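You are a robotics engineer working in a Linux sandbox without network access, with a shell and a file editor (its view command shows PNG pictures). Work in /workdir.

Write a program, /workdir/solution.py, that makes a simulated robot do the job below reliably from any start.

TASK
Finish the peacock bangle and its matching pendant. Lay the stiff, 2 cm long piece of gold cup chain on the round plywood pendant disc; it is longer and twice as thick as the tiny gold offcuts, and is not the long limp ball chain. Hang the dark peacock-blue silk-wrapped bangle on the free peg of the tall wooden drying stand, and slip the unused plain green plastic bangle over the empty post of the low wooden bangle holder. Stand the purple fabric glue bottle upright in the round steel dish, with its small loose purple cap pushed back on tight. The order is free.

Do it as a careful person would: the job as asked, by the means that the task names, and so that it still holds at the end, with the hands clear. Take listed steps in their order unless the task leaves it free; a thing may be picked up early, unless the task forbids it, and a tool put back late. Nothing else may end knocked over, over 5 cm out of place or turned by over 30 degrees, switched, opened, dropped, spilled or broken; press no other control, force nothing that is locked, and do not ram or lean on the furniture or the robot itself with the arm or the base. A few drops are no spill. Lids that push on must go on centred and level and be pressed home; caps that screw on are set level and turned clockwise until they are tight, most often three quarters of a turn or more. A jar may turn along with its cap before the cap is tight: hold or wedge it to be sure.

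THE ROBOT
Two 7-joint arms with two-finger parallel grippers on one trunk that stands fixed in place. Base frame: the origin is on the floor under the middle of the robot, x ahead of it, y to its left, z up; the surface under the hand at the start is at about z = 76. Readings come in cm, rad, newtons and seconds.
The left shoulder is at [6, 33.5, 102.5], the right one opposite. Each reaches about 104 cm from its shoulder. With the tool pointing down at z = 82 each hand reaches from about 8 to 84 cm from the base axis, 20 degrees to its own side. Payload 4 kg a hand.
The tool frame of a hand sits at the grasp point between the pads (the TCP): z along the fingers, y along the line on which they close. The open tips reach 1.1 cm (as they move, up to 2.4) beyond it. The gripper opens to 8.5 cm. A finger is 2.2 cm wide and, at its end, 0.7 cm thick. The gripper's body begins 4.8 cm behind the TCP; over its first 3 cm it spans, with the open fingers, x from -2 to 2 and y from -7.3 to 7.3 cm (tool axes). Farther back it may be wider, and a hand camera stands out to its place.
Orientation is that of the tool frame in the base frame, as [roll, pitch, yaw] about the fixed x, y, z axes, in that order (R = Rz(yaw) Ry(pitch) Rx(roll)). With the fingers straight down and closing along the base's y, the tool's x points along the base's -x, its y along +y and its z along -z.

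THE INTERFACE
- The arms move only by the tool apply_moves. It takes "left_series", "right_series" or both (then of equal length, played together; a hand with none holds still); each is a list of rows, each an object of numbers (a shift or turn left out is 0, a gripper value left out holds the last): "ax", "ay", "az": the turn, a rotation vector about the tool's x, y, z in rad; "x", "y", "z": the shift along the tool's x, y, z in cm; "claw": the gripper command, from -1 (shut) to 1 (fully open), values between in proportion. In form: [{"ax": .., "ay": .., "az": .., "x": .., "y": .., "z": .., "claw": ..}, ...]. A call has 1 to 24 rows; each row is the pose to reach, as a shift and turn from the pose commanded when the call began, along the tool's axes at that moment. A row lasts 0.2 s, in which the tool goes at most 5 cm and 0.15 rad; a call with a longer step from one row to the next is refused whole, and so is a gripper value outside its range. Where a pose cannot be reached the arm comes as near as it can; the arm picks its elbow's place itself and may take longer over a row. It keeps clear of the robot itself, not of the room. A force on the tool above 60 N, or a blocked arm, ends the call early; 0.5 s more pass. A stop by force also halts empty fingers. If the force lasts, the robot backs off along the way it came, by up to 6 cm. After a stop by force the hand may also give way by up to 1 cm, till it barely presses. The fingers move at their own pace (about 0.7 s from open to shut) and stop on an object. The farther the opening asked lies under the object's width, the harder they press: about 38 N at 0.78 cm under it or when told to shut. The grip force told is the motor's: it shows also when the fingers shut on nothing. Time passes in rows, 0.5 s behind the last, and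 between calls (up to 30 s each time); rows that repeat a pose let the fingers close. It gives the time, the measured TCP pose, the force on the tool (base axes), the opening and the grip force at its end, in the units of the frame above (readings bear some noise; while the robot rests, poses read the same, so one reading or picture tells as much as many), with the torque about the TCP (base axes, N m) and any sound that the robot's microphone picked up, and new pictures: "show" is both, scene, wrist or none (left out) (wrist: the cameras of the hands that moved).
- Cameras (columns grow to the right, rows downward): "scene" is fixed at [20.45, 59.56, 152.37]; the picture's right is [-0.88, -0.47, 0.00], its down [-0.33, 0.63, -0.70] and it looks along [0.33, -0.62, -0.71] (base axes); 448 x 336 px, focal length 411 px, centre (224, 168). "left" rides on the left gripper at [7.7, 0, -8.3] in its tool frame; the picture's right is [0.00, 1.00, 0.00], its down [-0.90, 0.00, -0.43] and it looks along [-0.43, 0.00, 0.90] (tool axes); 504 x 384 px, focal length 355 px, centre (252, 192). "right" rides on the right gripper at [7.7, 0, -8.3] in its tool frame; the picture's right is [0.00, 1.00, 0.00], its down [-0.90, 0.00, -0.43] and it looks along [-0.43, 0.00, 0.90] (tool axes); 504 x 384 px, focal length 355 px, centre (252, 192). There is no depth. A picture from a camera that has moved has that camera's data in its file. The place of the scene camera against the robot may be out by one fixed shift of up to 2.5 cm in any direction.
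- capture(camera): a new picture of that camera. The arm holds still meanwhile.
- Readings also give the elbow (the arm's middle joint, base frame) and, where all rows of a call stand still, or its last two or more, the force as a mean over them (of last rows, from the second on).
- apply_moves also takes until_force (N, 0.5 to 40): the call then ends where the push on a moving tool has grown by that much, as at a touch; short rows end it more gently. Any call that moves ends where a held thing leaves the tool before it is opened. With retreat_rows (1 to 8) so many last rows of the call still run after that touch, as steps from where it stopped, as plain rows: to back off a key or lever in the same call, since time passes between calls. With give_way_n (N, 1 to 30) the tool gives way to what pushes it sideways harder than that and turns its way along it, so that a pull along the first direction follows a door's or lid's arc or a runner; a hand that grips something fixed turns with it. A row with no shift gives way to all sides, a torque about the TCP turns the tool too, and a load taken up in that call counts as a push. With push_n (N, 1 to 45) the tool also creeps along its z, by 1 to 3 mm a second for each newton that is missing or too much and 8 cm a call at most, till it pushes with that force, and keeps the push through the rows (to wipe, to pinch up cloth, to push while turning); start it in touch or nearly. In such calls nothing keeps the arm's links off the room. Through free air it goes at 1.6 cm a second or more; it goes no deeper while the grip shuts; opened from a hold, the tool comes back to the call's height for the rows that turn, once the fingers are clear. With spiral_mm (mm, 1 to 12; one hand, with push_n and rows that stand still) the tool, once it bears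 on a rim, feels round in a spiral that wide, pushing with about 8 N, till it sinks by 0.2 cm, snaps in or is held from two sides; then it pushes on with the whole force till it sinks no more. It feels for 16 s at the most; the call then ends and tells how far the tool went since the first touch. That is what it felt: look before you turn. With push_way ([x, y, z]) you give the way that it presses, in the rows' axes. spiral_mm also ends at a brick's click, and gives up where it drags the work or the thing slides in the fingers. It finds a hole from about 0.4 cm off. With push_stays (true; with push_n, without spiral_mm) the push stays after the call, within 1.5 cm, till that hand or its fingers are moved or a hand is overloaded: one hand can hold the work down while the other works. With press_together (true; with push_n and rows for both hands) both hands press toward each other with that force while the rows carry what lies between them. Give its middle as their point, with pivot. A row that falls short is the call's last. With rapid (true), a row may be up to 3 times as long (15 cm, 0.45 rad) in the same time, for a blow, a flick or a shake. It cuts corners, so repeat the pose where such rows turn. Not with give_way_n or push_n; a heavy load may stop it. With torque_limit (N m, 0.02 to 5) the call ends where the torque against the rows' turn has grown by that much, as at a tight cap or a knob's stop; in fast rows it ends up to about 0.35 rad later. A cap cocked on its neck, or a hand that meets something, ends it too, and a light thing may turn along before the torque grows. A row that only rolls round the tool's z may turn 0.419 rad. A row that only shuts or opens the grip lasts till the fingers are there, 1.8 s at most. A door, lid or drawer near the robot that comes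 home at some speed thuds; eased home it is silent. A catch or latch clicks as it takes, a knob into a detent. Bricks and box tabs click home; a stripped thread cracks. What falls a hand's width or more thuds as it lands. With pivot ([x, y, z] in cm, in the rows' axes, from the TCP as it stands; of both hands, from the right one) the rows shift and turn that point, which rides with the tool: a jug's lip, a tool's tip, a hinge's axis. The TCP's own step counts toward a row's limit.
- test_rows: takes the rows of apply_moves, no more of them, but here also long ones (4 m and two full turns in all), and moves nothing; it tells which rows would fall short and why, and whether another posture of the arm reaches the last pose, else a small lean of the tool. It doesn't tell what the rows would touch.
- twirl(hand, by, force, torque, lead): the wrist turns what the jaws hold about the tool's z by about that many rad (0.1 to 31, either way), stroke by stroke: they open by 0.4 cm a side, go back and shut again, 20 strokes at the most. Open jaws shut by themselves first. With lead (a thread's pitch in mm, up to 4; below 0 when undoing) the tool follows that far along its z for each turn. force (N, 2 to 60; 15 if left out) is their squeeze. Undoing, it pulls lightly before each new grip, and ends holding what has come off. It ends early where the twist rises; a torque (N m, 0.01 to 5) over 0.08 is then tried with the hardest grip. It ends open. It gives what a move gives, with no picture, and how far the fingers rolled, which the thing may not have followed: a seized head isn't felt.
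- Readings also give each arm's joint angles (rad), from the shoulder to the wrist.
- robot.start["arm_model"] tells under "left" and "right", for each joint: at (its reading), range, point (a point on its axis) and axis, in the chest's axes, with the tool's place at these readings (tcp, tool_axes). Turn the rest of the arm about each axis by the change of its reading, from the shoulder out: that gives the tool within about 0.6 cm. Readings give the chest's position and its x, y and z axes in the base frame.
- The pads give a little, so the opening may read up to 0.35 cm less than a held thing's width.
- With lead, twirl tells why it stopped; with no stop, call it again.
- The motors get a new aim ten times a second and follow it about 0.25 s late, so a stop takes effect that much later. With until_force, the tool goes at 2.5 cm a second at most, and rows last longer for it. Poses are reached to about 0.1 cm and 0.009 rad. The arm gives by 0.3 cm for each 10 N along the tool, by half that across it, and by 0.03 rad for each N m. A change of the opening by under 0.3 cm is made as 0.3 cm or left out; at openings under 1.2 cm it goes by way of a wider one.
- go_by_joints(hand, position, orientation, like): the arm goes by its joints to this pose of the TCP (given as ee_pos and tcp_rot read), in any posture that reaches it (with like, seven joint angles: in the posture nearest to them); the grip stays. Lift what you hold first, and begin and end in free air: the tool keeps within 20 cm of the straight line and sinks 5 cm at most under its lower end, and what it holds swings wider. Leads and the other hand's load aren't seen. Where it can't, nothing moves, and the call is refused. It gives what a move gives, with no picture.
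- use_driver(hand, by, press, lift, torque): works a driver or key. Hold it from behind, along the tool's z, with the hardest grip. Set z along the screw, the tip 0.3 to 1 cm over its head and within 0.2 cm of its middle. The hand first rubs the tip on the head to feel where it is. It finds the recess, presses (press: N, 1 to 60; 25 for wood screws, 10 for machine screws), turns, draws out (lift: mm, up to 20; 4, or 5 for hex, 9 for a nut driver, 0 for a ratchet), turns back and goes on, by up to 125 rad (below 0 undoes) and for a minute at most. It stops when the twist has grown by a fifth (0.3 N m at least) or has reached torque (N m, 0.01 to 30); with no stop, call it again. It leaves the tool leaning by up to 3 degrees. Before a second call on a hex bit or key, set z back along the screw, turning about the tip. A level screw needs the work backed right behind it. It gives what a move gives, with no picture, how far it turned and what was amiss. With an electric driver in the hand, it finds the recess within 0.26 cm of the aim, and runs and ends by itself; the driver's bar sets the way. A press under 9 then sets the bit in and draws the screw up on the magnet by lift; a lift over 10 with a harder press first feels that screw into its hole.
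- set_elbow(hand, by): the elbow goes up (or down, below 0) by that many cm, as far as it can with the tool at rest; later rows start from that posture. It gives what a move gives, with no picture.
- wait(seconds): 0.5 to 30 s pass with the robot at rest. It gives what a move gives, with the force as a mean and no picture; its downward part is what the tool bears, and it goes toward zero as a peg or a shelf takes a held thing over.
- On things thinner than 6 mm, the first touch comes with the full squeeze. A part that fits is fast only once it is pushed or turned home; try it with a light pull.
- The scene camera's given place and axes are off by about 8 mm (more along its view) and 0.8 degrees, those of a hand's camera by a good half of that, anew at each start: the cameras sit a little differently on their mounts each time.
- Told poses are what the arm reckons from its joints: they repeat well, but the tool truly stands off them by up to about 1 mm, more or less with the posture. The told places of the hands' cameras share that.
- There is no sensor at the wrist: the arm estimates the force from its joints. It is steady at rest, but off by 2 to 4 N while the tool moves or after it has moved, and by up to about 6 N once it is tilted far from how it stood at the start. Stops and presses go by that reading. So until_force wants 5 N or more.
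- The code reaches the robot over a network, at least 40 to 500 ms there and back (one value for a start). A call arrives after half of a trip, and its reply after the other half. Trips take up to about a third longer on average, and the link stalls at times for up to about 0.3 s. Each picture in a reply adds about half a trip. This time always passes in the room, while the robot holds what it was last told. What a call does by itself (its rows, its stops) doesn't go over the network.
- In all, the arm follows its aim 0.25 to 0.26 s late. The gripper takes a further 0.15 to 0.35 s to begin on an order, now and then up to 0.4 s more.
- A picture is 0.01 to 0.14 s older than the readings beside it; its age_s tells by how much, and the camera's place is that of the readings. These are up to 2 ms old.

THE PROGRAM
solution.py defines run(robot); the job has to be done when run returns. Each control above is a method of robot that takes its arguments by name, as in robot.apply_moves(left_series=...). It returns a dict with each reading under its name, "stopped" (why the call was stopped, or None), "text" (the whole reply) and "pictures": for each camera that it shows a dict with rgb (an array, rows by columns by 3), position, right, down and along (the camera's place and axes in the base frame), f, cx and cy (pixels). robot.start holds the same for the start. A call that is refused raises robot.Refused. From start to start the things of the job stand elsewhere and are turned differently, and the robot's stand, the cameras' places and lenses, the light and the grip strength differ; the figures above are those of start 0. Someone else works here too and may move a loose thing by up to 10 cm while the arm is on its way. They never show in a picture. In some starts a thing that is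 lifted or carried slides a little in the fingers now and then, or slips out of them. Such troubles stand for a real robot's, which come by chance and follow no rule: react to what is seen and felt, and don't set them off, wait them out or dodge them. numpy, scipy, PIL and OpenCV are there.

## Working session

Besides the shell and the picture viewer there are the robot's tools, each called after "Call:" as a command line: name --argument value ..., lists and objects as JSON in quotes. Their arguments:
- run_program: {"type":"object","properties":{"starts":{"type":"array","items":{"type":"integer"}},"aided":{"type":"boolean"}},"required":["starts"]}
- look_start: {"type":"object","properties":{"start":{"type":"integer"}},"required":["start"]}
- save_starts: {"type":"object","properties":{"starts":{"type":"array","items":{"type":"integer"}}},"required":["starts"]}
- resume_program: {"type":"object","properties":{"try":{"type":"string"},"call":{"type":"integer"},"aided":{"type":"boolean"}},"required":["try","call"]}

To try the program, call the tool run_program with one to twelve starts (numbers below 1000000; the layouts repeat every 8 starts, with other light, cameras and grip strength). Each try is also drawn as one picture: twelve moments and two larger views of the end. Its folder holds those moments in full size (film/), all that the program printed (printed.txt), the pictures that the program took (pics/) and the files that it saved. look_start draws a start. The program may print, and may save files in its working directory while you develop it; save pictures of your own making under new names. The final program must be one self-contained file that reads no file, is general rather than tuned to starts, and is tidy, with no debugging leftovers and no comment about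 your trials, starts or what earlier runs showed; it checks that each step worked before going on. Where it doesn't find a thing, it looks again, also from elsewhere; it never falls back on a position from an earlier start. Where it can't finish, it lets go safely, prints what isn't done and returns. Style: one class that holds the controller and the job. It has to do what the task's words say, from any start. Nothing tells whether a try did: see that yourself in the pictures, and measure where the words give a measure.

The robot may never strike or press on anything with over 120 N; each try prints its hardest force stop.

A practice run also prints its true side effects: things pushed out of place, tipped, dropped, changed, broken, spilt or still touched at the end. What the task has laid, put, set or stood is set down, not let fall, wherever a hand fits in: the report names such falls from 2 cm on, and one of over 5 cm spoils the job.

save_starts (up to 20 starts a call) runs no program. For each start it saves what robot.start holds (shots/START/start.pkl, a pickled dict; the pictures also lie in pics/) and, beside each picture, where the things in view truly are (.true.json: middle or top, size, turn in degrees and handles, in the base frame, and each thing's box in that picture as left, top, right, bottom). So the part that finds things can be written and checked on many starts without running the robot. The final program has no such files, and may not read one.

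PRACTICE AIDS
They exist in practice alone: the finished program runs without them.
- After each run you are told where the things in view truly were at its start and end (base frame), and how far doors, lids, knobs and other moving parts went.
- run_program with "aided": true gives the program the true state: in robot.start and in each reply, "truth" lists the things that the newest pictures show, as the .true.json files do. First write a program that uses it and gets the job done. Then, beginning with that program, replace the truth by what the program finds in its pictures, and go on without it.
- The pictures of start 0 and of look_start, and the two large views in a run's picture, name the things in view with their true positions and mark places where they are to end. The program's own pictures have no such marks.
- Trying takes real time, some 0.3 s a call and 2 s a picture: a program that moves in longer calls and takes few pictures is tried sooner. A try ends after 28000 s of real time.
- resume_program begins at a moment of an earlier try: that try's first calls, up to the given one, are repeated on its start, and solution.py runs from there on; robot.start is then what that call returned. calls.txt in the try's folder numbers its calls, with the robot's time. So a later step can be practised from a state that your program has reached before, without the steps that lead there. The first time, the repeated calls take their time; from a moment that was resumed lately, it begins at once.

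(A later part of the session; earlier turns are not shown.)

```bash
cd /workdir; cat src/1_head.py src/2_core.py
```

```text
"""Finish the peacock bangle and its pendant with a two-armed robot.

The hand cameras survey the table and are calibrated on its grain. Each thing is a set of convex
parts whose outline is fitted to colour cues in several pictures. Grips and placings are chosen
by the room that they leave to hand and arm, and loads travel just above the table. The bottle is
capped where it has been stood on the bare table, and goes into the dish after that. Every pick
and every placing is checked by eye just before and just after it, and a step that did not work
is planned anew from what is seen.

Lengths are in cm. A pose is a 4 x 4 matrix in the base frame.
"""
import contextlib
import itertools
import warnings
from operator import itemgetter
from types import SimpleNamespace as Record

import cv2
import numpy as np
from scipy.ndimage import (binary_dilation, binary_erosion, map_coordinates, maximum_filter1d,
                           median_filter)
from scipy.optimize import least_squares, minimize
from scipy.spatial import ConvexHull
from scipy.spatial.transform import Rotation

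warnings.filterwarnings('ignore', 'Gimbal lock')             # the angles are valid all the same

HANDS = ('left', 'right')
OTHER = {'left': 'right', 'right': 'left'}
SIDE = {'left': 1, 'right': -1}
AHEAD, LEFT, UP = np.eye(3)
DEGREE = np.pi / 180

TABLE_HEIGHT = 76.0                                          # refined by the calibration
WORK_AREA = ((20, 116), (-62, 62))

# What goes where, in the order of work.
DESTINATIONS = {'cap': 'bottle', 'bottle': 'dish', 'green': 'holder', 'peacock': 'stand',
                'chain': 'disc'}
BANGLES = ('green', 'peacock')
WATCHED = ('bottle', 'cap', 'peacock')                       # the free hand watches these being put
EXPOSED = ('peacock', 'bottle')                              # later steps could knock these down

STAND_OFF = 9.0                                              # a straight approach or retreat
CARRY_HEIGHT = 3.0                                           # of a load's underside over the table
CREEP = np.array([0.92, 0.6, 0.28, -0.04, -0.36])            # openings past a width, to shut softly
TOUCH = 40.0                                                 # the planning cost of a collision
LEAST_MATCH = 0.4                                            # of an outline that counts as seen

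# Errors that a fit allows for: shifts along x, y, z and turns about them.
FIXED = (0, 0, 0, 0, 0, 0)
RESTING = (0.5, 0.5, 0, 0, 0, 0.15)
LOOSE = (0.8, 0.8, 0.8, 0.25, 0.25, 0.25)
SLID = (0.4, 0.03, 0.4, 0, 0, 0)
SLID_AND_TURNED = (0.4, 0.03, 0.4, 0, 0.15, 0)

# Camera places (x, y, z) and tool headings and tilts of the left hand's survey; the right mirrors.
SURVEY = ((52, 32, 124, 15, 20), (50, 10, 122, -55, 20), (66, 2, 120, -35, 30),
          (84, 6, 118, -15, 40), (88, 26, 120, 5, 38), (74, 22, 120, 35, 32),
          (64, 20, 114, 55, 30), (48, 30, 116, -5, 45))


def handling(squeeze=0, nods=(0,), convincing=0, **more):
    """Describe how a thing is taken and put.

    contact: where the pads meet its axis; sink: how far their lowest corner goes below that.
    floor: how high they stay over its underside.
    angles: between the fingers and its axis, the best first.
    width: where it is gripped; reads: the openings that prove a grip.
    opening, squeeze: the openings asked before and while it is held.
    convincing: the match that tells it from its look-alikes in a close view.
    nods: the tilts at which it may be let go, as it rights itself from them.
    run_up: the straight last stretch of a placing; play: the error that may be taken out unseen.
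    limits: how far it may end beside, short of and past its goal, and how many degrees askew.
    """
    return Record(squeeze=squeeze, nods=nods, convincing=convincing, **more)


HANDLING = {
    'bottle': handling(contact=7.2, sink=1.3, floor=0.5, angles=(57, 50, 64, 72, 82, 95, 110, 125),
                       width=3.8, reads=(3.2, 4.3), opening=6.0,
                       run_up=4.5, play=1.0, limits=(1.6, 0.7, 0.7, 7)),
    'cap': handling(contact=1.7, sink=0.8, floor=0.2, angles=(55, 47, 63, 75, 90, 105, 120),
                    width=1.2, reads=(0.7, 1.8), opening=2.5,
                    run_up=4.1, play=0.15, limits=(0.7, 0.9, 0.9, 15)),
    'green': handling(contact=0, sink=0.6, floor=0.12, angles=(27, 35, 43, 50),
                      width=6.8, reads=(6.0, 7.4), opening=8.3, nods=(0, -6, 6, -12, 12),
                      run_up=10.0, play=1.5, limits=(3.0, 1.0, 1.0, 25)),
    'peacock': handling(contact=0, sink=0.6, floor=0.12, angles=(35, 27, 43, 50),
                        width=6.9, reads=(4.2, 5.9), opening=8.5, squeeze=4.8, nods=(0, -8, 8),
                        run_up=7.0, play=1.0, limits=(1.7, 3.0, 5.0, 60)),
    'chain': handling(contact=0.2, sink=0, floor=0.4, angles=(0, 8, 16, 24, 32),
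                      width=0.37, reads=(0.28, 0.6), opening=1.6, convincing=0.68,
                      run_up=3.5, play=1.5, limits=(1.8, 0.7, 0.7, 20)),
}


# ---------------------------------------------------------------------------------- geometry

def frame(axes=np.eye(3), place=(0, 0, 0)):
    pose = np.eye(4)
    pose[:3, :3], pose[:3, 3] = axes, place
    return pose


def turn(vector):
    return cv2.Rodrigues(np.array(vector, float))[0]


def turn_vector(axes):
    return Rotation.from_matrix(axes).as_rotvec()


def swing(source, target):
    """The rotation vector that takes one unit vector to another by the shortest way."""
    normal = np.cross(source, target)
    sine = np.linalg.norm(normal)
    return normal * np.arctan2(sine, source @ target) / max(sine, 1e-9)


def wrapped(angle):
    return (angle + np.pi) % (2 * np.pi) - np.pi


def corner_angle(side, other_side, opposite):
    """The angle between two sides of a triangle."""
    return np.arccos((side ** 2 + other_side ** 2 - opposite ** 2) / (2 * side * other_side))


def carried(pose, points):
    return np.asarray(points) @ pose[:3, :3].T + pose[:3, 3]


def shifted(pose, by):
    return frame(pose[:3, :3], pose[:3, 3] + by)


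def apart(first, second):
    """The distance and the angle between two poses."""
    return (np.linalg.norm(first[:3, 3] - second[:3, 3]),
            np.linalg.norm(turn_vector(first[:3, :3].T @ second[:3, :3])))


def between(start, end, stride=3.5):
    """Poses on the straight way from one pose to another, each within one row of the last."""
    distance, angle = apart(start, end)
    count = int(max(distance / stride, angle / 0.12)) + 1
    vector = turn_vector(start[:3, :3].T @ end[:3, :3])
    return [frame(start[:3, :3] @ turn(vector * share),
                  start[:3, 3] + (end[:3, 3] - start[:3, 3]) * share)
            for share in np.arange(1, count + 1) / count]


def along(stations, stride=3.5):
    """Poses on the straight ways from each station to the next."""
    return [pose for leg in zip(stations, stations[1:]) for pose in between(*leg, stride)]


def drawn_back(tool, by):
    return shifted(tool, -by * tool[:3, 2])


def leaning(heading, tilt, flipped=False):
    """Tool axes with the fingers leaning from straight down towards a heading.

    The camera is on the upper side of the hand, or on the lower side when flipped.
    """
    down = np.diag([-1, 1, -1] if flipped else [1, -1, -1])
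    return turn(UP * heading) @ turn(-LEFT * tilt) @ down


def from_segment(points, start, end):
    """The distances of points from a line segment."""
    line = end - start
    share = np.clip((points - start) @ line / (line @ line), 0, 1)
    return np.linalg.norm(points - start - share[:, None] * line, axis=1)


def ramp(values, low, high):
    return np.clip((values - low) / (high - low), 0, 1)


def paint(canvas, pixels, value):
    """Fill the convex hull of some pixel positions."""
    hull = cv2.convexHull(np.round(np.clip(pixels, -5e3, 5e3) * 16).astype(np.int32))
    cv2.fillConvexPoly(canvas, hull, value, cv2.LINE_8, 4)


# ------------------------------------------------------------------------------------ shapes

def block(x, y, z):
    return np.array(list(itertools.product(x, y, z)), float)


def revolved(sections, angles=np.arange(20) * np.pi / 10):
    """Corners of (radius, height) sections turned about z."""
    return np.array([[r * np.cos(a), r * np.sin(a), z] for r, z in sections for a in angles])


def hollow(sections, count=20):
    """A ring with this cross-section, as convex pieces."""
    return [revolved(sections, np.array([i, i + 1]) * 2 * np.pi / count) for i in range(count)]


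def rod(radius, start, end):
    start, end = np.array(start, float), np.array(end, float)
    length = np.linalg.norm(end - start)
    pose = frame(turn(swing(UP, (end - start) / length)), start)
    return carried(pose, revolved([(radius, 0), (radius, length)]))


def skin(parts, spacing=0.4):
    """Points that cover the surfaces of convex parts."""
    points = []
    for corners in parts:
        for a, b, c in corners[ConvexHull(corners).simplices]:
            steps = int(max(map(np.linalg.norm, (a - b, b - c, c - a))) / spacing) + 1
            i, j = np.tril_indices(steps + 1)
            points.append(a + np.outer(i / steps, b - a) + np.outer(j / steps, c - b))
    points = np.concatenate(points)
    return points[np.unique(np.round(points / spacing), axis=0, return_index=True)[1]]


def thing(title, parts, rests, level, round_when_upright=True, solid=None, aloof=1, vague=()):
    """Describe a thing.

    parts: (colour cue, corners) of its convex parts; the first cue is its main colour.
    rests: (axes, height of its origin) for each way in which it may lie, the safest first.
    level: the height in its own frame at which its main colour is looked for.
    solid: its parts as an obstacle, if they differ from those that are seen.
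    aloof: how much its main colour just beside its outline counts against a match.
    vague: colours that shade or lettering give its main colour; they count neither way.
    """
    corners = np.concatenate([part for _, part in parts])
    low, high = corners.min(axis=0), corners.max(axis=0)
    return Record(title=title, parts=parts, rests=rests, level=level, corners=corners,
                  colours=list(dict.fromkeys(colour for colour, _ in parts)),
                  middle=(low + high) / 2, extent=high - low, size=np.linalg.norm(high - low),
                  round_when_upright=round_when_upright, aloof=aloof, vague=vague,
                  points=skin(solid or [part for _, part in parts]))


def from_thing(points, name, pose):
    """The distances of points from the cylinder that a thing fills."""
    shape = THINGS[name]
    x, y, z = (carried(np.linalg.inv(pose), points) - shape.middle).T
    beyond = np.array([np.hypot(x, y), abs(z)]) - shape.extent[::2, None] / 2
    return np.hypot(*np.maximum(beyond, 0))


UPRIGHT, LYING, MIRRORED = np.eye(3), turn(LEFT * np.pi / 2), np.diag([1, -1, 1])
PEG_TIP, PEG_RADIUS = np.array([-5.5, -5.5, 16.2]), 0.5      # the free peg runs along +x
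POST_FOOT, POST_HEIGHT = np.array([-4.6, 0, 1.4]), 7.7       # the empty post
DISH_FLOOR, DISC_TOP, CAP_SEAT, NOZZLE_TIP = 0.7, 0.3, 12.1, 14.6
CAP = revolved([(0.7, 0), (0.45, 3)])
BANGLE_BORE = 3.1
BANGLE = hollow([(BANGLE_BORE, -0.58), (BANGLE_BORE, 0.58), (3.45, 0.35), (3.45, -0.35)])

THINGS = {
    'bottle': thing(
        'glue bottle',
        [('purple', revolved([(1.9, 0), (1.9, 9.9)])),
         ('white', revolved([(1.9, 9.9), (1.7, 10.4), (1.15, 10.8)])),
         ('white', revolved([(1.15, 10.8), (1.15, CAP_SEAT)])),
         ('white', revolved([(0.48, CAP_SEAT), (0.13, NOZZLE_TIP)]))],
        [(LYING, 1.9), (UPRIGHT, 0), (turn(LEFT * 65 * DEGREE), 2.4)], 5,
        vague=('black', 'white')),
    'cap': thing(
        'glue cap', [('purple', CAP)],
        [(turn(LEFT * 95 * DEGREE), 0.7), (UPRIGHT, 0)], 1.5, vague=('black',)),
    'green': thing(
        'green bangle', [('green', part) for part in BANGLE], [(UPRIGHT, 0.6), (UPRIGHT, 2)], 0),
    'peacock': thing(
        'peacock bangle', [('peacock', part) for part in BANGLE], [(UPRIGHT, 0.6), (UPRIGHT, 2)], 0,
        vague=('grey',)),
    'stand': thing(
        'drying stand',
        [('wood', block((-6, 6), (-10, 10), (0, 1.4))),
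         ('wood', block((3.5, 5.5), (-1.25, 1.25), (1.4, 15))),
         ('wood', block((3.5, 5.5), (-7.5, 7.5), (15, 17.5))),
         ('wood', rod(PEG_RADIUS, PEG_TIP, PEG_TIP + 9 * AHEAD)),
         ('wood', rod(PEG_RADIUS, (-5.5, 5.5, 16.2), (3.5, 5.5, 16.2))),
         ('thing', rod(3.6, (-3.4, 5.5, 13.7), (2.6, 5.5, 13.7)))],
        [(UPRIGHT, 0), (MIRRORED, 0)], 1.4, round_when_upright=False),
    'holder': thing(
        'bangle holder',
        [('wood', block((-9.5, 9.5), (-5, 5), (0, 1.4))),
         ('wood', rod(0.9, POST_FOOT, POST_FOOT + POST_HEIGHT * UP)),
         ('wood', rod(0.9, (4.6, 0, 7.5), (4.6, 0, 9.1))),
         ('thing', rod(3.4, (4.6, 0, 1.4), (4.6, 0, 7.5)))],
        [(UPRIGHT, 0)], 1.4, round_when_upright=False),
    'dish': thing(
        'steel dish', [('thing', revolved([(3.2, 1), (4.75, 3.1)]))], [(UPRIGHT, 0)], 3.1,
        solid=hollow([(2.6, DISH_FLOOR), (3.4, 0), (4.6, 3.1), (4.75, 3.1)])),
    'disc': thing(
        'pendant disc', [('wood', revolved([(3, 0), (3, DISC_TOP)]))], [(UPRIGHT, 0)], DISC_TOP),
    'chain': thing(
        'cup chain', [('gold', block((-1, 1), (-0.19, 0.19), (0, 0.35)))],
        [(UPRIGHT, 0), (UPRIGHT, DISC_TOP)], 0.2, round_when_upright=False, aloof=3),
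}
CAPPED_BOTTLE = THINGS['bottle'].parts[:-1] + [('purple', CAP + CAP_SEAT * UP)]


# -------------------------------------------------------------------------------------- hand

CAMERA_PLACE = np.array([7.7, 0, -8.3])                      # in the tool frame
PAD_HALF_WIDTH, FULL_OPENING, LINK_RADIUS = 1.1, 8.5, 4.8


def tip_reach(opening):
    """How far the finger tips stand beyond the tool's centre; their links swing on an arc."""
    return np.sqrt(5.75 ** 2 - (opening / 2 - 0.55) ** 2) - 3.3


def hand_boxes(opening):
    """The hand as rounded boxes in the tool frame, and the room that each should keep."""
    tip, half = tip_reach(opening), opening / 2
    finger = [((-1.1, 1.1), (half, half + 0.65), (tip - 3.75, tip), 0, 0.5),
              ((-0.8, 0.8), (half + 0.65, half + 1.25), (tip - 4.5, tip - 0.5), 0, 0.5),
              ((-1.5, 1.5), (half, half + 3), (tip - 6.2, tip - 3.75), 0, 1.2),
              ((-2, 2), (0.8 * half, 5.6 + 0.2 * opening), (-9.8, tip - 6), 0, 1.5)]
    body = [((-2, 2), (-2.5, 2.5), (-10, -4.8), 0, 1.5),
            ((-5.4, -3), (-2, 2), (-12, -8.2), 0, 2),
            ((4, 10), (-1.3, 1.3), (-11.7, -8.3), 0, 2),
            ((3.5, 8), (-4.6, 4.6), (-16.4, -14.2), 0, 2.5),
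            ((0, 0), (0, 0), (-25, -11), 3.9, 2.5),
            ((0, 0), (0, 0), (-31, -28), 5.5, 3)]
    mirror = [(x, (-y[1], -y[0]), z, radius, room) for x, y, z, radius, room in finger]
    boxes = finger + mirror + body
    limits = np.array([box[:3] for box in boxes], float)
    return Record(middle=limits.mean(axis=2), half=np.ptp(limits, axis=2) / 2,
                  radius=np.array([box[3] for box in boxes]),
                  room=np.array([box[4] for box in boxes]))


def hand_parts(opening, margin):
    """The corners of the hand's boxes, grown by a margin."""
    boxes = hand_boxes(opening)
    halves = boxes.half + boxes.radius[:, None] + margin
    return boxes.middle[:, None] + halves[:, None] * block((-1, 1), (-1, 1), (-1, 1))


# ------------------------------------------------------------------------------------ colour

TABLE_COLOUR = np.array([0.66, 1, 0.92])


def white_balance(pictures):
    """Channel gains that bring the green table top to its reference colour."""
    pixels = np.concatenate([cv2.blur(rgb, (5, 5))[::6, ::6].reshape(-1, 3) for rgb in pictures])
    pixels = pixels + 1.0
    red, green = pixels[:, 0], pixels[:, 1]
    table = pixels[(green > 1.12 * red) & (green > 40) & (green < 130)]
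    return TABLE_COLOUR / np.median(table / table[:, 1:2], axis=0) if len(table) else np.ones(3)


def colour_cues(rgb, gains):
    """For each colour, how much every pixel looks like it (0 to 1); 'thing' is all but table."""
    gains = gains.astype(np.float32)
    image = cv2.GaussianBlur(rgb.astype(np.float32), (0, 0), 0.7) * gains
    logs = np.log(image + 6)
    red, blue = logs[..., 0] - logs[..., 1], logs[..., 2] - logs[..., 1]
    yellow = np.log((image[..., 0] + 20) / (image[..., 2] + 20))
    spot = cv2.getStructuringElement(cv2.MORPH_ELLIPSE, (17, 17))
    thin_yellow = cv2.morphologyEx(yellow, cv2.MORPH_TOPHAT, spot)
    thin_dark = cv2.morphologyEx(np.log(image[..., 2] + 20), cv2.MORPH_BLACKHAT, spot)
    gold_on_table = ramp(thin_yellow, 0.15, 0.7) * ramp(yellow, -0.1, 0.15)
    gold_on_wood = (ramp(thin_yellow, 0.08, 0.25) * ramp(thin_dark, 0.15, 0.4)
                    * ramp(yellow - thin_yellow, 0, 0.1))
    purple = ramp(blue, 0.2, 0.45) * ramp(red, -0.1, 0.05) * ramp(blue - red, -0.1, 0.1)
    green = ramp(red, -0.5, -0.75) * ramp(blue, -0.18, -0.32)
    green_by_wood = ramp(red, -0.15, -0.3) * ramp(blue, -0.35, -0.5)
    teal = ramp(red, -0.55, -0.75) * ramp(blue, -0.2, -0.1)
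    slate = ramp(blue, 0.02, 0.09) * ramp(red, -0.05, -0.15)
    bright, light = image.min(axis=2), cv2.blur(image.max(axis=2), (3, 3))
    warm = ramp(red, -0.28, -0.16)
    return {
        'purple': cv2.morphologyEx(purple, cv2.MORPH_CLOSE, np.ones((7, 7))),
        'green': np.maximum(green, green_by_wood),
        'peacock': np.maximum(teal, slate) * ramp(blue, 0.4, 0.3),
        'gold': np.maximum(gold_on_table, gold_on_wood) * ramp(blue, 0.1, 0) * ramp(red, 0.8, 0.6),
        'white': warm * ramp(bright, 35, 65) * ramp(abs(blue + 0.03), 0.27, 0.17),
        'black': ramp(light, 38, 24) * ramp(red, -0.2, -0.1),
        'grey': ramp(light, 75, 55) * ramp(abs(red + 0.07), 0.27, 0.17),
        'wood': warm * np.maximum(ramp(blue, -0.08, -0.18), ramp(bright, 170, 200)),
        'thing': np.maximum.reduce([warm, ramp(blue, 0.08, 0.2), ramp(blue, -0.25, -0.35),
                                    ramp(red, -0.65, -0.85)]),
    }


class Setback(Exception):
    """A step did not work out and has to be planned anew."""


class BangleJob:
    """The controller and the job."""

    def __init__(self, robot):
        self.robot = robot
        self.state = dict(robot.start)
        self.random = np.random.default_rng(0)
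        self.table, self.table_edge = TABLE_HEIGHT, WORK_AREA[0][0]
        self.mounts = {hand: np.eye(4) for hand in HANDS}    # corrections of the told cameras
        self.gains = {hand: np.ones(3) for hand in HANDS}
        self.arms = {hand: self.measure_arm(robot.start['arm_model'][hand]) for hand in HANDS}
        self.clutter = np.empty((0, 3))                      # points on all that is not the job's
        self.places = {}                                     # poses of the things that lie free
        self.threads = np.empty((0, 3))                      # where they lie on the green bangle
        self.snags = 0                                       # how often one came up with it
        self.held = None                                     # name, hand and pose in the tool
        self.last_seen = {}                                  # where things were before they went
        self.way_out = None                                  # hand and stations to back off along
        self.capped = False                                  # the cap has been heard to snap on
        self.calibrated = False
        self.spare_surveys = 0
        self.false_leads = []                                # names and places that led to nothing
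        self.failed = []                                     # hands and poses that did not work

    # -------------------------------------------------------------------------------- readings

    def call(self, control, **arguments):
        reply = getattr(self.robot, control)(**arguments)
        self.state.update(reply)
        if self.held and self.held.name == 'cap' and 'snap' in reply['text']:
            self.capped = True
        return reply

    def tool(self, hand):
        axes = Rotation.from_euler('xyz', self.state[hand + '_tcp_rot']).as_matrix()
        return frame(axes, self.state[hand + '_ee_pos'])

    def opening(self, hand):
        return float(np.clip(self.state[hand + '_opening'], 0, FULL_OPENING))

    def is_laden(self, hand):
        return self.held is not None and self.held.hand == hand

    def load(self, tool):
        """The corners of the held thing for a pose of the tool."""
        return carried(tool @ self.held.grip, THINGS[self.held.name].corners)

    def feels_held(self):
        hand = self.held.hand
        return self.opening(hand) > 0.2 and self.state[hand + '_grasp_force'] > 1

    def squash(self):
        """The share of its width that the held thing keeps between the pads."""
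        rule = HANDLING[self.held.name]
        return self.opening(self.held.hand) / rule.width if rule.squeeze else 1

    def known(self):
        """The poses of all things whose place is known, the held one included."""
        if not self.held:
            return dict(self.places)
        return {**self.places, self.held.name: self.tool(self.held.hand) @ self.held.grip}

    def known_parts(self, but=None):
        return [carried(pose, corners) for name, pose in self.known().items() if name != but
                for _, corners in THINGS[name].parts]

    def measure_arm(self, model):
        """An arm's shoulder, the lengths of its links, and points on its upper arm when parked."""
        shoulder, elbow, wrist, tool = \
            np.array(model['point'][1::2] + [model['tcp']]) + self.state['chest position']
        upper = np.linalg.norm(elbow - shoulder)
        return Record(shoulder=shoulder, upper=upper, fore=np.linalg.norm(wrist - elbow),
                      hand=np.linalg.norm(tool - wrist),
                      parked=skin([rod(LINK_RADIUS + 4, shoulder, shoulder + upper * UP)], 2.5))

    def arm_parts(self, hand, margin):
        """An arm as it stands, as short convex parts."""
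        tool, arm = self.tool(hand), self.arms[hand]
        parts = list(carried(tool, hand_parts(self.opening(hand), margin)))
        joints = [tool[:3, 3] - arm.hand * tool[:3, 2], self.state[hand + '_elbow'],
                  arm.shoulder, arm.shoulder - 28 * UP]
        for start, end in zip(joints, joints[1:]):
            stations = np.linspace(start, end, 9)
            parts += [rod(LINK_RADIUS + 1 + margin, a, b) for a, b in zip(stations, stations[1:])]
        return parts
```

```bash
cd /workdir; cat src/3_vision.py
```

```text
    # -------------------------------------------------------------------------------- pictures

    def as_view(self, hand, picture):
        """A picture with its camera's pose and the robot's own shape at that moment."""
        axes = np.column_stack([picture[key] for key in ('right', 'down', 'along')])
        lens = np.array([[picture['f'], 0, picture['cx'] - 0.5],
                         [0, picture['f'], picture['cy'] - 0.5], [0, 0, 1]])
        return Record(hand=hand, rgb=picture['rgb'], lens=lens, cues=None, hidden=None,
                      told=frame(axes, picture['position']),
                      robot_parts=[part for h in HANDS for part in self.arm_parts(h, 0.15)])

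    def capture(self, hand):
        return self.as_view(hand, self.call('capture', camera=hand)['pictures'][hand])

    def camera(self, view):
        return view.told @ self.mounts[view.hand]

    def projector(self, view):
        """The 3 x 4 matrix from the base frame to a picture's homogeneous pixels."""
        return view.lens @ np.linalg.inv(self.camera(view))[:3]

    def cover(self, view, parts):
        """The pixels that some convex parts cover."""
        canvas, projector = np.zeros(view.rgb.shape[:2], np.uint8), self.projector(view)
        for corners in parts:
            seen = carried(projector, corners)
            if seen[:, 2].min() > 1:
                paint(canvas, seen[:, :2] / seen[:, 2:], 1)
        return canvas > 0

    def cue(self, view, colour):
        if view.cues is None:
            view.cues = colour_cues(view.rgb, self.gains[view.hand])
        return view.cues[colour]

    def hidden(self, view, parts=()):
        """The pixels that the robot or some more parts cover."""
        if view.hidden is None:
            view.hidden = self.cover(view, view.robot_parts)
        return view.hidden | self.cover(view, parts)

    def calibrate(self, views):
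        """Find how the hand cameras sit, and the table's height, from its grain in many views."""
        for hand in HANDS:
            self.gains[hand] = white_balance([view.rgb for view in views if view.hand == hand])
        sift, matcher = cv2.SIFT_create(1500, contrastThreshold=0.01), cv2.BFMatcher()
        features = []
        for view in views:
            table = cv2.blur(self.cue(view, 'thing'), (9, 9)) < 0.2
            grey = cv2.cvtColor(view.rgb, cv2.COLOR_RGB2GRAY)
            keys, codes = sift.detectAndCompute(grey, table.astype(np.uint8))
            if len(keys) >= 10:
                pixels = np.array([[key.pt[0] - 0.25, key.pt[1] - 0.25, 1] for key in keys])
                features.append((view, pixels @ np.linalg.inv(view.lens).T, codes))

        def apply(errors):
            for hand, error in zip(HANDS, errors[:12].reshape(2, 6)):
                self.mounts[hand] = frame(turn(error[3:]), error[:3])
            self.table = TABLE_HEIGHT + errors[12]

        def on_table(view, rays):
            camera = self.camera(view)
            rays = rays @ camera[:3, :3].T
            return camera[:2, 3] + rays[:, :2] * (self.table - camera[2, 3]) / rays[:, 2:]

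        pairs = []
        for (one, rays, codes), (two, other_rays, other_codes) in \
                itertools.combinations(features, 2):
            matches = np.array([(best.queryIdx, best.trainIdx) for best, second
                                in matcher.knnMatch(codes, other_codes, k=2)
                                if best.distance < 0.8 * second.distance], int).reshape(-1, 2)
            a, b = rays[matches[:, 0]], other_rays[matches[:, 1]]
            spots, other_spots = on_table(one, a), on_table(two, b)
            near = np.flatnonzero(np.linalg.norm(spots - other_spots, axis=1) < 4)
            if len(near) >= 10:
                agree = cv2.estimateAffine2D(spots[near], other_spots[near],
                                             ransacReprojThreshold=0.2)[1]
                kept = self.random.permutation(near[agree.ravel() > 0])[:40]
                if len(kept) >= 10:
                    pairs.append((one, a[kept], two, b[kept]))

        def residuals(errors):
            apply(errors)
            expected = np.array(([0.5] * 3 + [0.01] * 3) * 2 + [0.04])
            return np.concatenate([(on_table(one, a) - on_table(two, b)).ravel()
                                   for one, a, two, b in pairs] + [0.1 * errors / expected])

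        apply(least_squares(residuals, np.zeros(13), loss='soft_l1', f_scale=0.1).x)

    def from_above(self, view, image, height, cell):
        """A picture laid out on a level plane over the work area; rows run along y."""
        (x0, x1), (y0, y1) = WORK_AREA
        plane = np.array([[cell, 0, x0], [0, cell, y0], [0, 0, height], [0, 0, 1]])
        size = int((x1 - x0) / cell), int((y1 - y0) / cell)
        return cv2.warpPerspective(image.astype(np.float32), self.projector(view) @ plane, size,
                                   flags=cv2.INTER_LINEAR | cv2.WARP_INVERSE_MAP)

    def fused(self, views, layers, height, cell):
        """The mean of (values, validity) layers on a level plane, and how many views see it."""
        total = sum(self.from_above(view, np.dstack([values * valid, valid]), height, cell)
                    for view, (values, valid) in zip(views, layers))
        return total[..., 0] / np.maximum(total[..., 1], 0.5), total[..., 1]

    def map_clutter(self, views):
        """Carve away all space through which the table is seen; what stays is in the way."""
        cell, heights = 0.5, self.table + np.arange(0.5, 20, 0.8)
        layers = [(self.cue(view, 'thing') > 0.5,
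                   ~binary_dilation(self.hidden(view, self.known_parts()), iterations=4))
                  for view in views]
        share, count = np.stack([self.fused(views, layers, z, cell) for z in heights], axis=-1)
        solid = np.logical_and.accumulate((share > 0.8) & (count > 0.9), axis=2)
        bare = ((share[..., 0] < 0.3) & (count[..., 0] > 0.9)).sum(axis=0) * cell > 20
        self.table_edge = WORK_AREA[0][0] + bare.argmax() * cell
        solid[:, :bare.argmax() + 3] = False                 # the floor before that edge
        y, x, z = np.nonzero(solid & ~binary_erosion(solid))
        self.clutter = np.column_stack([WORK_AREA[0][0] + x * cell, WORK_AREA[1][0] + y * cell,
                                        heights[z]])

    # -------------------------------------------------------------------------- fitting outlines

    def purple_ground(self, view):
        """The pixels in which the bottle's label, or its image in the dish, may show."""
        label, *neck = (carried(self.places['bottle'], part) for _, part in THINGS['bottle'].parts)
        parts = [label]
        if self.is_done('bottle'):
            parts.append(carried(self.places['dish'], THINGS['dish'].corners))
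        ground = binary_dilation(self.cover(view, parts), iterations=5)
        return ground & ~binary_erosion(self.cover(view, neck), iterations=5)

    def patch(self, view, name, pose, margin):
        """A cut of a view round a thing: its colour cues, and where they can be believed."""
        shape, projector = THINGS[name], self.projector(view)
        seen = carried(projector, carried(pose, shape.corners))
        if seen[:, 2].min() < 2:
            return None
        pixels, per_cm = seen[:, :2] / seen[:, 2:], view.lens[0, 0] / seen[:, 2].mean()
        low, high = pixels.min(axis=0) - margin * per_cm, pixels.max(axis=0) + margin * per_cm
        if (high < 0).any() or (low > view.rgb.shape[1::-1]).any():
            return None
        zoom = 140 / (high - low).max()
        cut = np.array([[zoom, 0, -zoom * low[0]], [0, zoom, -zoom * low[1]], [0, 0, 1]])
        size = tuple(int(length) for length in (high - low) * zoom + 1)
        eye = self.camera(view)[:3, 3]
        parts = CAPPED_BOTTLE if name == 'bottle' and self.capped else shape.parts
        others, layers = self.known_parts(but=name), []
        for colour in shape.colours + ['thing']:
            own = carried(pose, np.concatenate(
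                [corners for cue, corners in parts if colour in (cue, 'thing')]))
            farthest, lowest = np.linalg.norm(own - eye, axis=1).max(), own[:, 2].min()
            before = [part for part in others if colour in ('wood', 'thing') or (
                part[:, 2].max() > lowest + 0.3
                and np.linalg.norm(part - eye, axis=1).min() < farthest)]
            cue, valid = self.cue(view, colour), ~self.hidden(view, before)
            if colour in ('purple', 'green'):                # the robot never has these colours
                valid |= (cue > 0.5) & ~self.cover(view, before)
            for vague in shape.vague if colour == shape.colours[0] else ():
                valid &= self.cue(view, vague) <= cue + 0.2
            if self.held and self.held.name == name == 'cap':
                valid &= ~self.purple_ground(view)
            layers.append(cv2.warpAffine(np.dstack([cue * valid, valid]), cut[:2], size))
        eye = carried(np.linalg.inv(pose), eye)
        parts = sorted(parts, reverse=True, key=lambda part: np.linalg.norm(
            eye - np.clip(eye, part[1].min(axis=0), part[1].max(axis=0))))
        ends = np.cumsum([len(corners) for _, corners in parts])
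        patch = Record(projector=cut @ projector, per_cm=per_cm * zoom, detail=per_cm,
                       hits=np.array(layers)[:-1, ..., 0], valid=np.array(layers)[:-1, ..., 1],
                       clutter=layers[-1][..., 0],
                       corners=np.concatenate([corners for _, corners in parts]),
                       parts=[(shape.colours.index(colour) + 1, slice(end - len(corners), end))
                              for (colour, corners), end in zip(parts, ends)])
        labels = self.outline(patch, pose)
        patch.visible = self.inside(labels, patch.valid) / max((labels > 0).sum(), 1)
        return patch

    @staticmethod
    def outline(patch, pose):
        """The thing drawn into a patch: 0 outside, else the number of the part's colour."""
        seen = carried(patch.projector @ pose, patch.corners)
        pixels = seen[:, :2] / np.maximum(seen[:, 2:], 1)
        labels = np.zeros(patch.valid.shape[1:], np.uint8)
        for label, corners in patch.parts:
            paint(labels, pixels[corners], label)
        return labels

    @staticmethod
    def inside(labels, layers):
        return sum(float(np.vdot(layer, (labels == i + 1).astype(np.float32)))
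                   for i, layer in enumerate(layers))

    def fit(self, name, pose, views, spread, axes=np.eye(3)):
        """Move a thing's outline onto its colours in the best of the views.

        spread gives the errors to expect in three shifts along and three turns about the given
        axes; 0 holds one fixed. The match is the share of the outline that has the thing's
        colours, less the share of its surroundings that has them too.
        """
        spread = np.array(spread, float)
        if THINGS[name].round_when_upright:
            spread[3:] *= abs(pose[:3, 2] @ axes) < 0.99
        margin = 0.8 + 1.5 * spread[:3].max() + 0.3 * spread[3:].max() * THINGS[name].size
        patches = [patch for patch in (self.patch(view, name, pose, margin) for view in views)
                   if patch and patch.visible > 0.08]
        patches = sorted(patches, key=lambda p: -p.visible ** 2 * p.detail)[:5]
        if not patches:
            return Record(pose=pose, match=0.0, visible=0.0, cluttered=0.0)
        free, middle = np.flatnonzero(spread), carried(pose, THINGS[name].middle)
        area = sum(self.inside(self.outline(p, pose), p.valid) / p.per_cm ** 2 for p in patches)

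        def moved(steps):
            change = np.zeros(6)
            change[free] = steps * spread[free]
            rotation = turn(axes @ change[3:])
            return frame(rotation, middle - rotation @ middle + axes @ change[:3]) @ pose

        def misfit(steps, weights):
            trial = moved(steps)
            gain = sum(self.inside(self.outline(patch, trial), layers) / patch.per_cm ** 2
                       for patch, layers in zip(patches, weights))
            return 0.005 * steps @ steps - gain / area

        steps = np.zeros(len(free))
        for blur, stride in ((0.5 * spread[:3].max(), 0.7), (0.02, 0.2)) if len(free) else ():
            weights = [[cv2.GaussianBlur(layer, (0, 0), blur * patch.per_cm)
                        for layer in 2 * patch.hits - patch.valid] for patch in patches]
            simplex = np.vstack([steps, steps + stride * np.eye(len(free))])
            steps = minimize(misfit, steps, (weights,), 'Nelder-Mead', options=dict(
                initial_simplex=simplex, xatol=0.03, fatol=1, maxfev=50 * len(free))).x
        pose, sums = moved(steps), np.zeros(7)
        for patch in patches:
            labels = self.outline(patch, pose)
            gap = cv2.distanceTransform((labels == 0).astype(np.uint8), cv2.DIST_L2, 3)
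            rim = (gap > 0.25 * patch.per_cm) & (gap < 0.8 * patch.per_cm)
            sums += np.array([self.inside(labels, patch.hits), self.inside(labels, patch.valid),
                              patch.hits[0][rim].sum(), patch.valid[0][rim].sum(),
                              patch.clutter[rim].sum(), rim.sum(),
                              (labels > 0).sum()]) / patch.per_cm ** 2
        hits, valid, rim_hits, rim_valid, rim_clutter, rim_whole, whole = sums
        match = hits / (valid + 1e-6) - THINGS[name].aloof * rim_hits / (rim_valid + 1e-6)
        return Record(pose=pose, match=match, visible=valid / (whole + 1e-6),
                      cluttered=rim_clutter / (rim_whole + 1e-6))

    def plainest_fit(self, name, pose, views, spreads, axes=np.eye(3)):
        """The best of some fits with ever more freedom; a freer one has to match clearly better."""
        fits = [self.fit(name, pose, views, spread, axes) for spread in spreads]
        return fits[np.argmax([fit.match - 0.1 * rank for rank, fit in enumerate(fits)])]

    def guesses(self, name, views):
        """Poses in which a thing's shape from above suits its main colour, the best first."""
        shape = THINGS[name]
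        cell = min(0.4, shape.size / 16)
        alike = [carried(pose, corners) for other, pose in self.known().items()
                 for colour, corners in THINGS[other].parts if colour == shape.colours[0]]
        layers = [(self.cue(view, shape.colours[0]), ~self.hidden(view, alike)) for view in views]
        reach = int((shape.size / 2 + 1.5) / cell)
        found = []
        for rest, lift in shape.rests:
            height = self.table + lift + shape.level * rest[2, 2]
            colour, count = self.fused(views, layers, height, cell)
            turns = 1 if shape.round_when_upright and rest is UPRIGHT else 24
            poses, scores = [], []
            for yaw in np.arange(turns) * 2 * np.pi / turns:
                axes = turn(UP * yaw) @ rest
                pose = frame(axes, -(axes @ shape.middle) * [1, 1, 0])
                stamp = np.zeros((2 * reach + 1, 2 * reach + 1), np.uint8)
                for cue, corners in shape.parts:
                    if cue == shape.colours[0] and corners[:, 2].min() < shape.level:
                        paint(stamp, carried(pose, corners)[:, :2] / cell + reach, 1)
                gap = cv2.distanceTransform(1 - stamp, cv2.DIST_L2, 3) * cell
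                rim = (gap > 0.2) & (gap < 0.5 + 2 * cell)
                kernel = (stamp / stamp.sum() - shape.aloof * rim / rim.sum()).astype(np.float32)
                scores.append(cv2.filter2D(colour, -1, kernel, borderType=cv2.BORDER_CONSTANT))
                poses.append(pose)
            best = np.max(scores, axis=0) * np.clip(0.4 + 0.3 * count, 0, 1)
            for _ in range(3):
                y, x = np.unravel_index(best.argmax(), best.shape)
                if best[y, x] < 0.15:
                    break
                index = np.argmax([score[y, x] for score in scores])
                place = [WORK_AREA[0][0] + x * cell, WORK_AREA[1][0] + y * cell, self.table + lift]
                for i in {index, (index + turns // 2) % turns}:
                    found.append((best[y, x], shifted(poses[i], place)))
                cv2.circle(best, (int(x), int(y)), int(0.5 * shape.size / cell), 0, -1)
        found.sort(key=lambda guess: -guess[0])
        return [pose for score, pose in found if score > 0.6 * found[0][0]][:8]

    def search(self, name, views):
        """Find a thing anywhere in some views, and note where it is. True if it was found."""
        self.places.pop(name, None)
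        views = [view for view in views if view.told[2, 2] < -0.55]
        fits = [self.fit(name, pose, views, RESTING) for pose in self.guesses(name, views)]
        if name in DESTINATIONS and name != 'chain':
            if fits:                                         # it may lean on something
                best = max(fits, key=lambda fit: fit.match)
                fits.append(self.fit(name, best.pose, views, LOOSE))
                fits[-1].match -= 0.1
            if DESTINATIONS[name] in self.places:            # or have fallen into its place
                goal = self.goal(name)
                pose = frame(turn(swing(UP, goal.axis)), goal.place)
                fits.append(self.plainest_fit(name, pose, views, (RESTING, LOOSE)))
                fits[-1].match -= 0.05
        ranks = [fit.match * min(1, 2 * fit.visible) - 0.5 * fit.cluttered
                 - self.unlikeliness(name, fit.pose) for fit in fits]
        if fits and max(ranks) > LEAST_MATCH:
            self.adopt(name, fits[np.argmax(ranks)].pose)
            self.clutter = self.clutter[from_thing(self.clutter, name, self.places[name]) > 0.5]
            if name == 'green':
                self.threads = self.threads_on(self.places[name], views, 0.028)
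        return name in self.places

    def unlikeliness(self, name, pose):
        """What counts against a find: to be far from the last sight, out of reach or misleading."""
        middle = carried(pose, THINGS[name].middle)
        distance = np.linalg.norm((middle - self.last_seen.get(name, middle))[:2])
        return (0.2 * ramp(distance, 12, 24) + 0.3 * ramp(np.hypot(*middle[:2]), 92, 104)
                + 0.15 * self.times_misled(name, pose))

    def times_misled(self, name, pose):
        """How often a find at about this place has led to nothing."""
        shape = THINGS[name]
        return sum(other == name and from_thing(carried(pose, [shape.middle]), name, lead)[0] < 1
                   for other, lead in self.false_leads)

    def threads_on(self, bangle, views, contrast, heights=(0.55,)):
        """The places where something pale lies across the green bangle's wall."""
        sections = [(BANGLE_BORE + 0.08, height * np.sign(bangle[2, 2])) for height in heights]
        wall = carried(bangle, revolved(sections, np.arange(240) * np.pi / 120))
        spikes = []
        for view in views:
            seen = carried(self.projector(view), wall)
            pixels = (seen[:, 1::-1] / seen[:, 2:]).T.reshape(2, len(heights), -1)
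            image = cv2.GaussianBlur(view.rgb, (0, 0), 0.6) + 10.0
            pale = map_coordinates(image[..., 0] / image[..., 1], pixels, order=1)
            usual = median_filter(pale, (1, 21), mode='wrap')
            hidden = map_coordinates(self.hidden(view), pixels, order=0, cval=1)
            spikes.append(np.ma.array(pale - usual, mask=hidden))
        return wall[np.ma.median(np.ma.array(spikes), axis=0).filled(0).ravel() > contrast]

    def confirm(self, name, views, spreads=(RESTING,), least=0):
        """Whether a thing is still seen about where it was; if so its pose is refined."""
        fit = self.plainest_fit(name, self.places[name], views, spreads)
        if fit.match < max(least, LEAST_MATCH) or fit.visible < 0.1:
            return False
        self.adopt(name, fit.pose)
        return True

    def adopt(self, name, pose):
        self.places[name] = pose
        if name == 'bottle' and self.at_goal(name):          # the dish's floor is level
            x, y, _ = carried(pose, THINGS[name].middle)
            self.places[name] = frame(UPRIGHT, [x, y, self.goal(name).place[2]])
```

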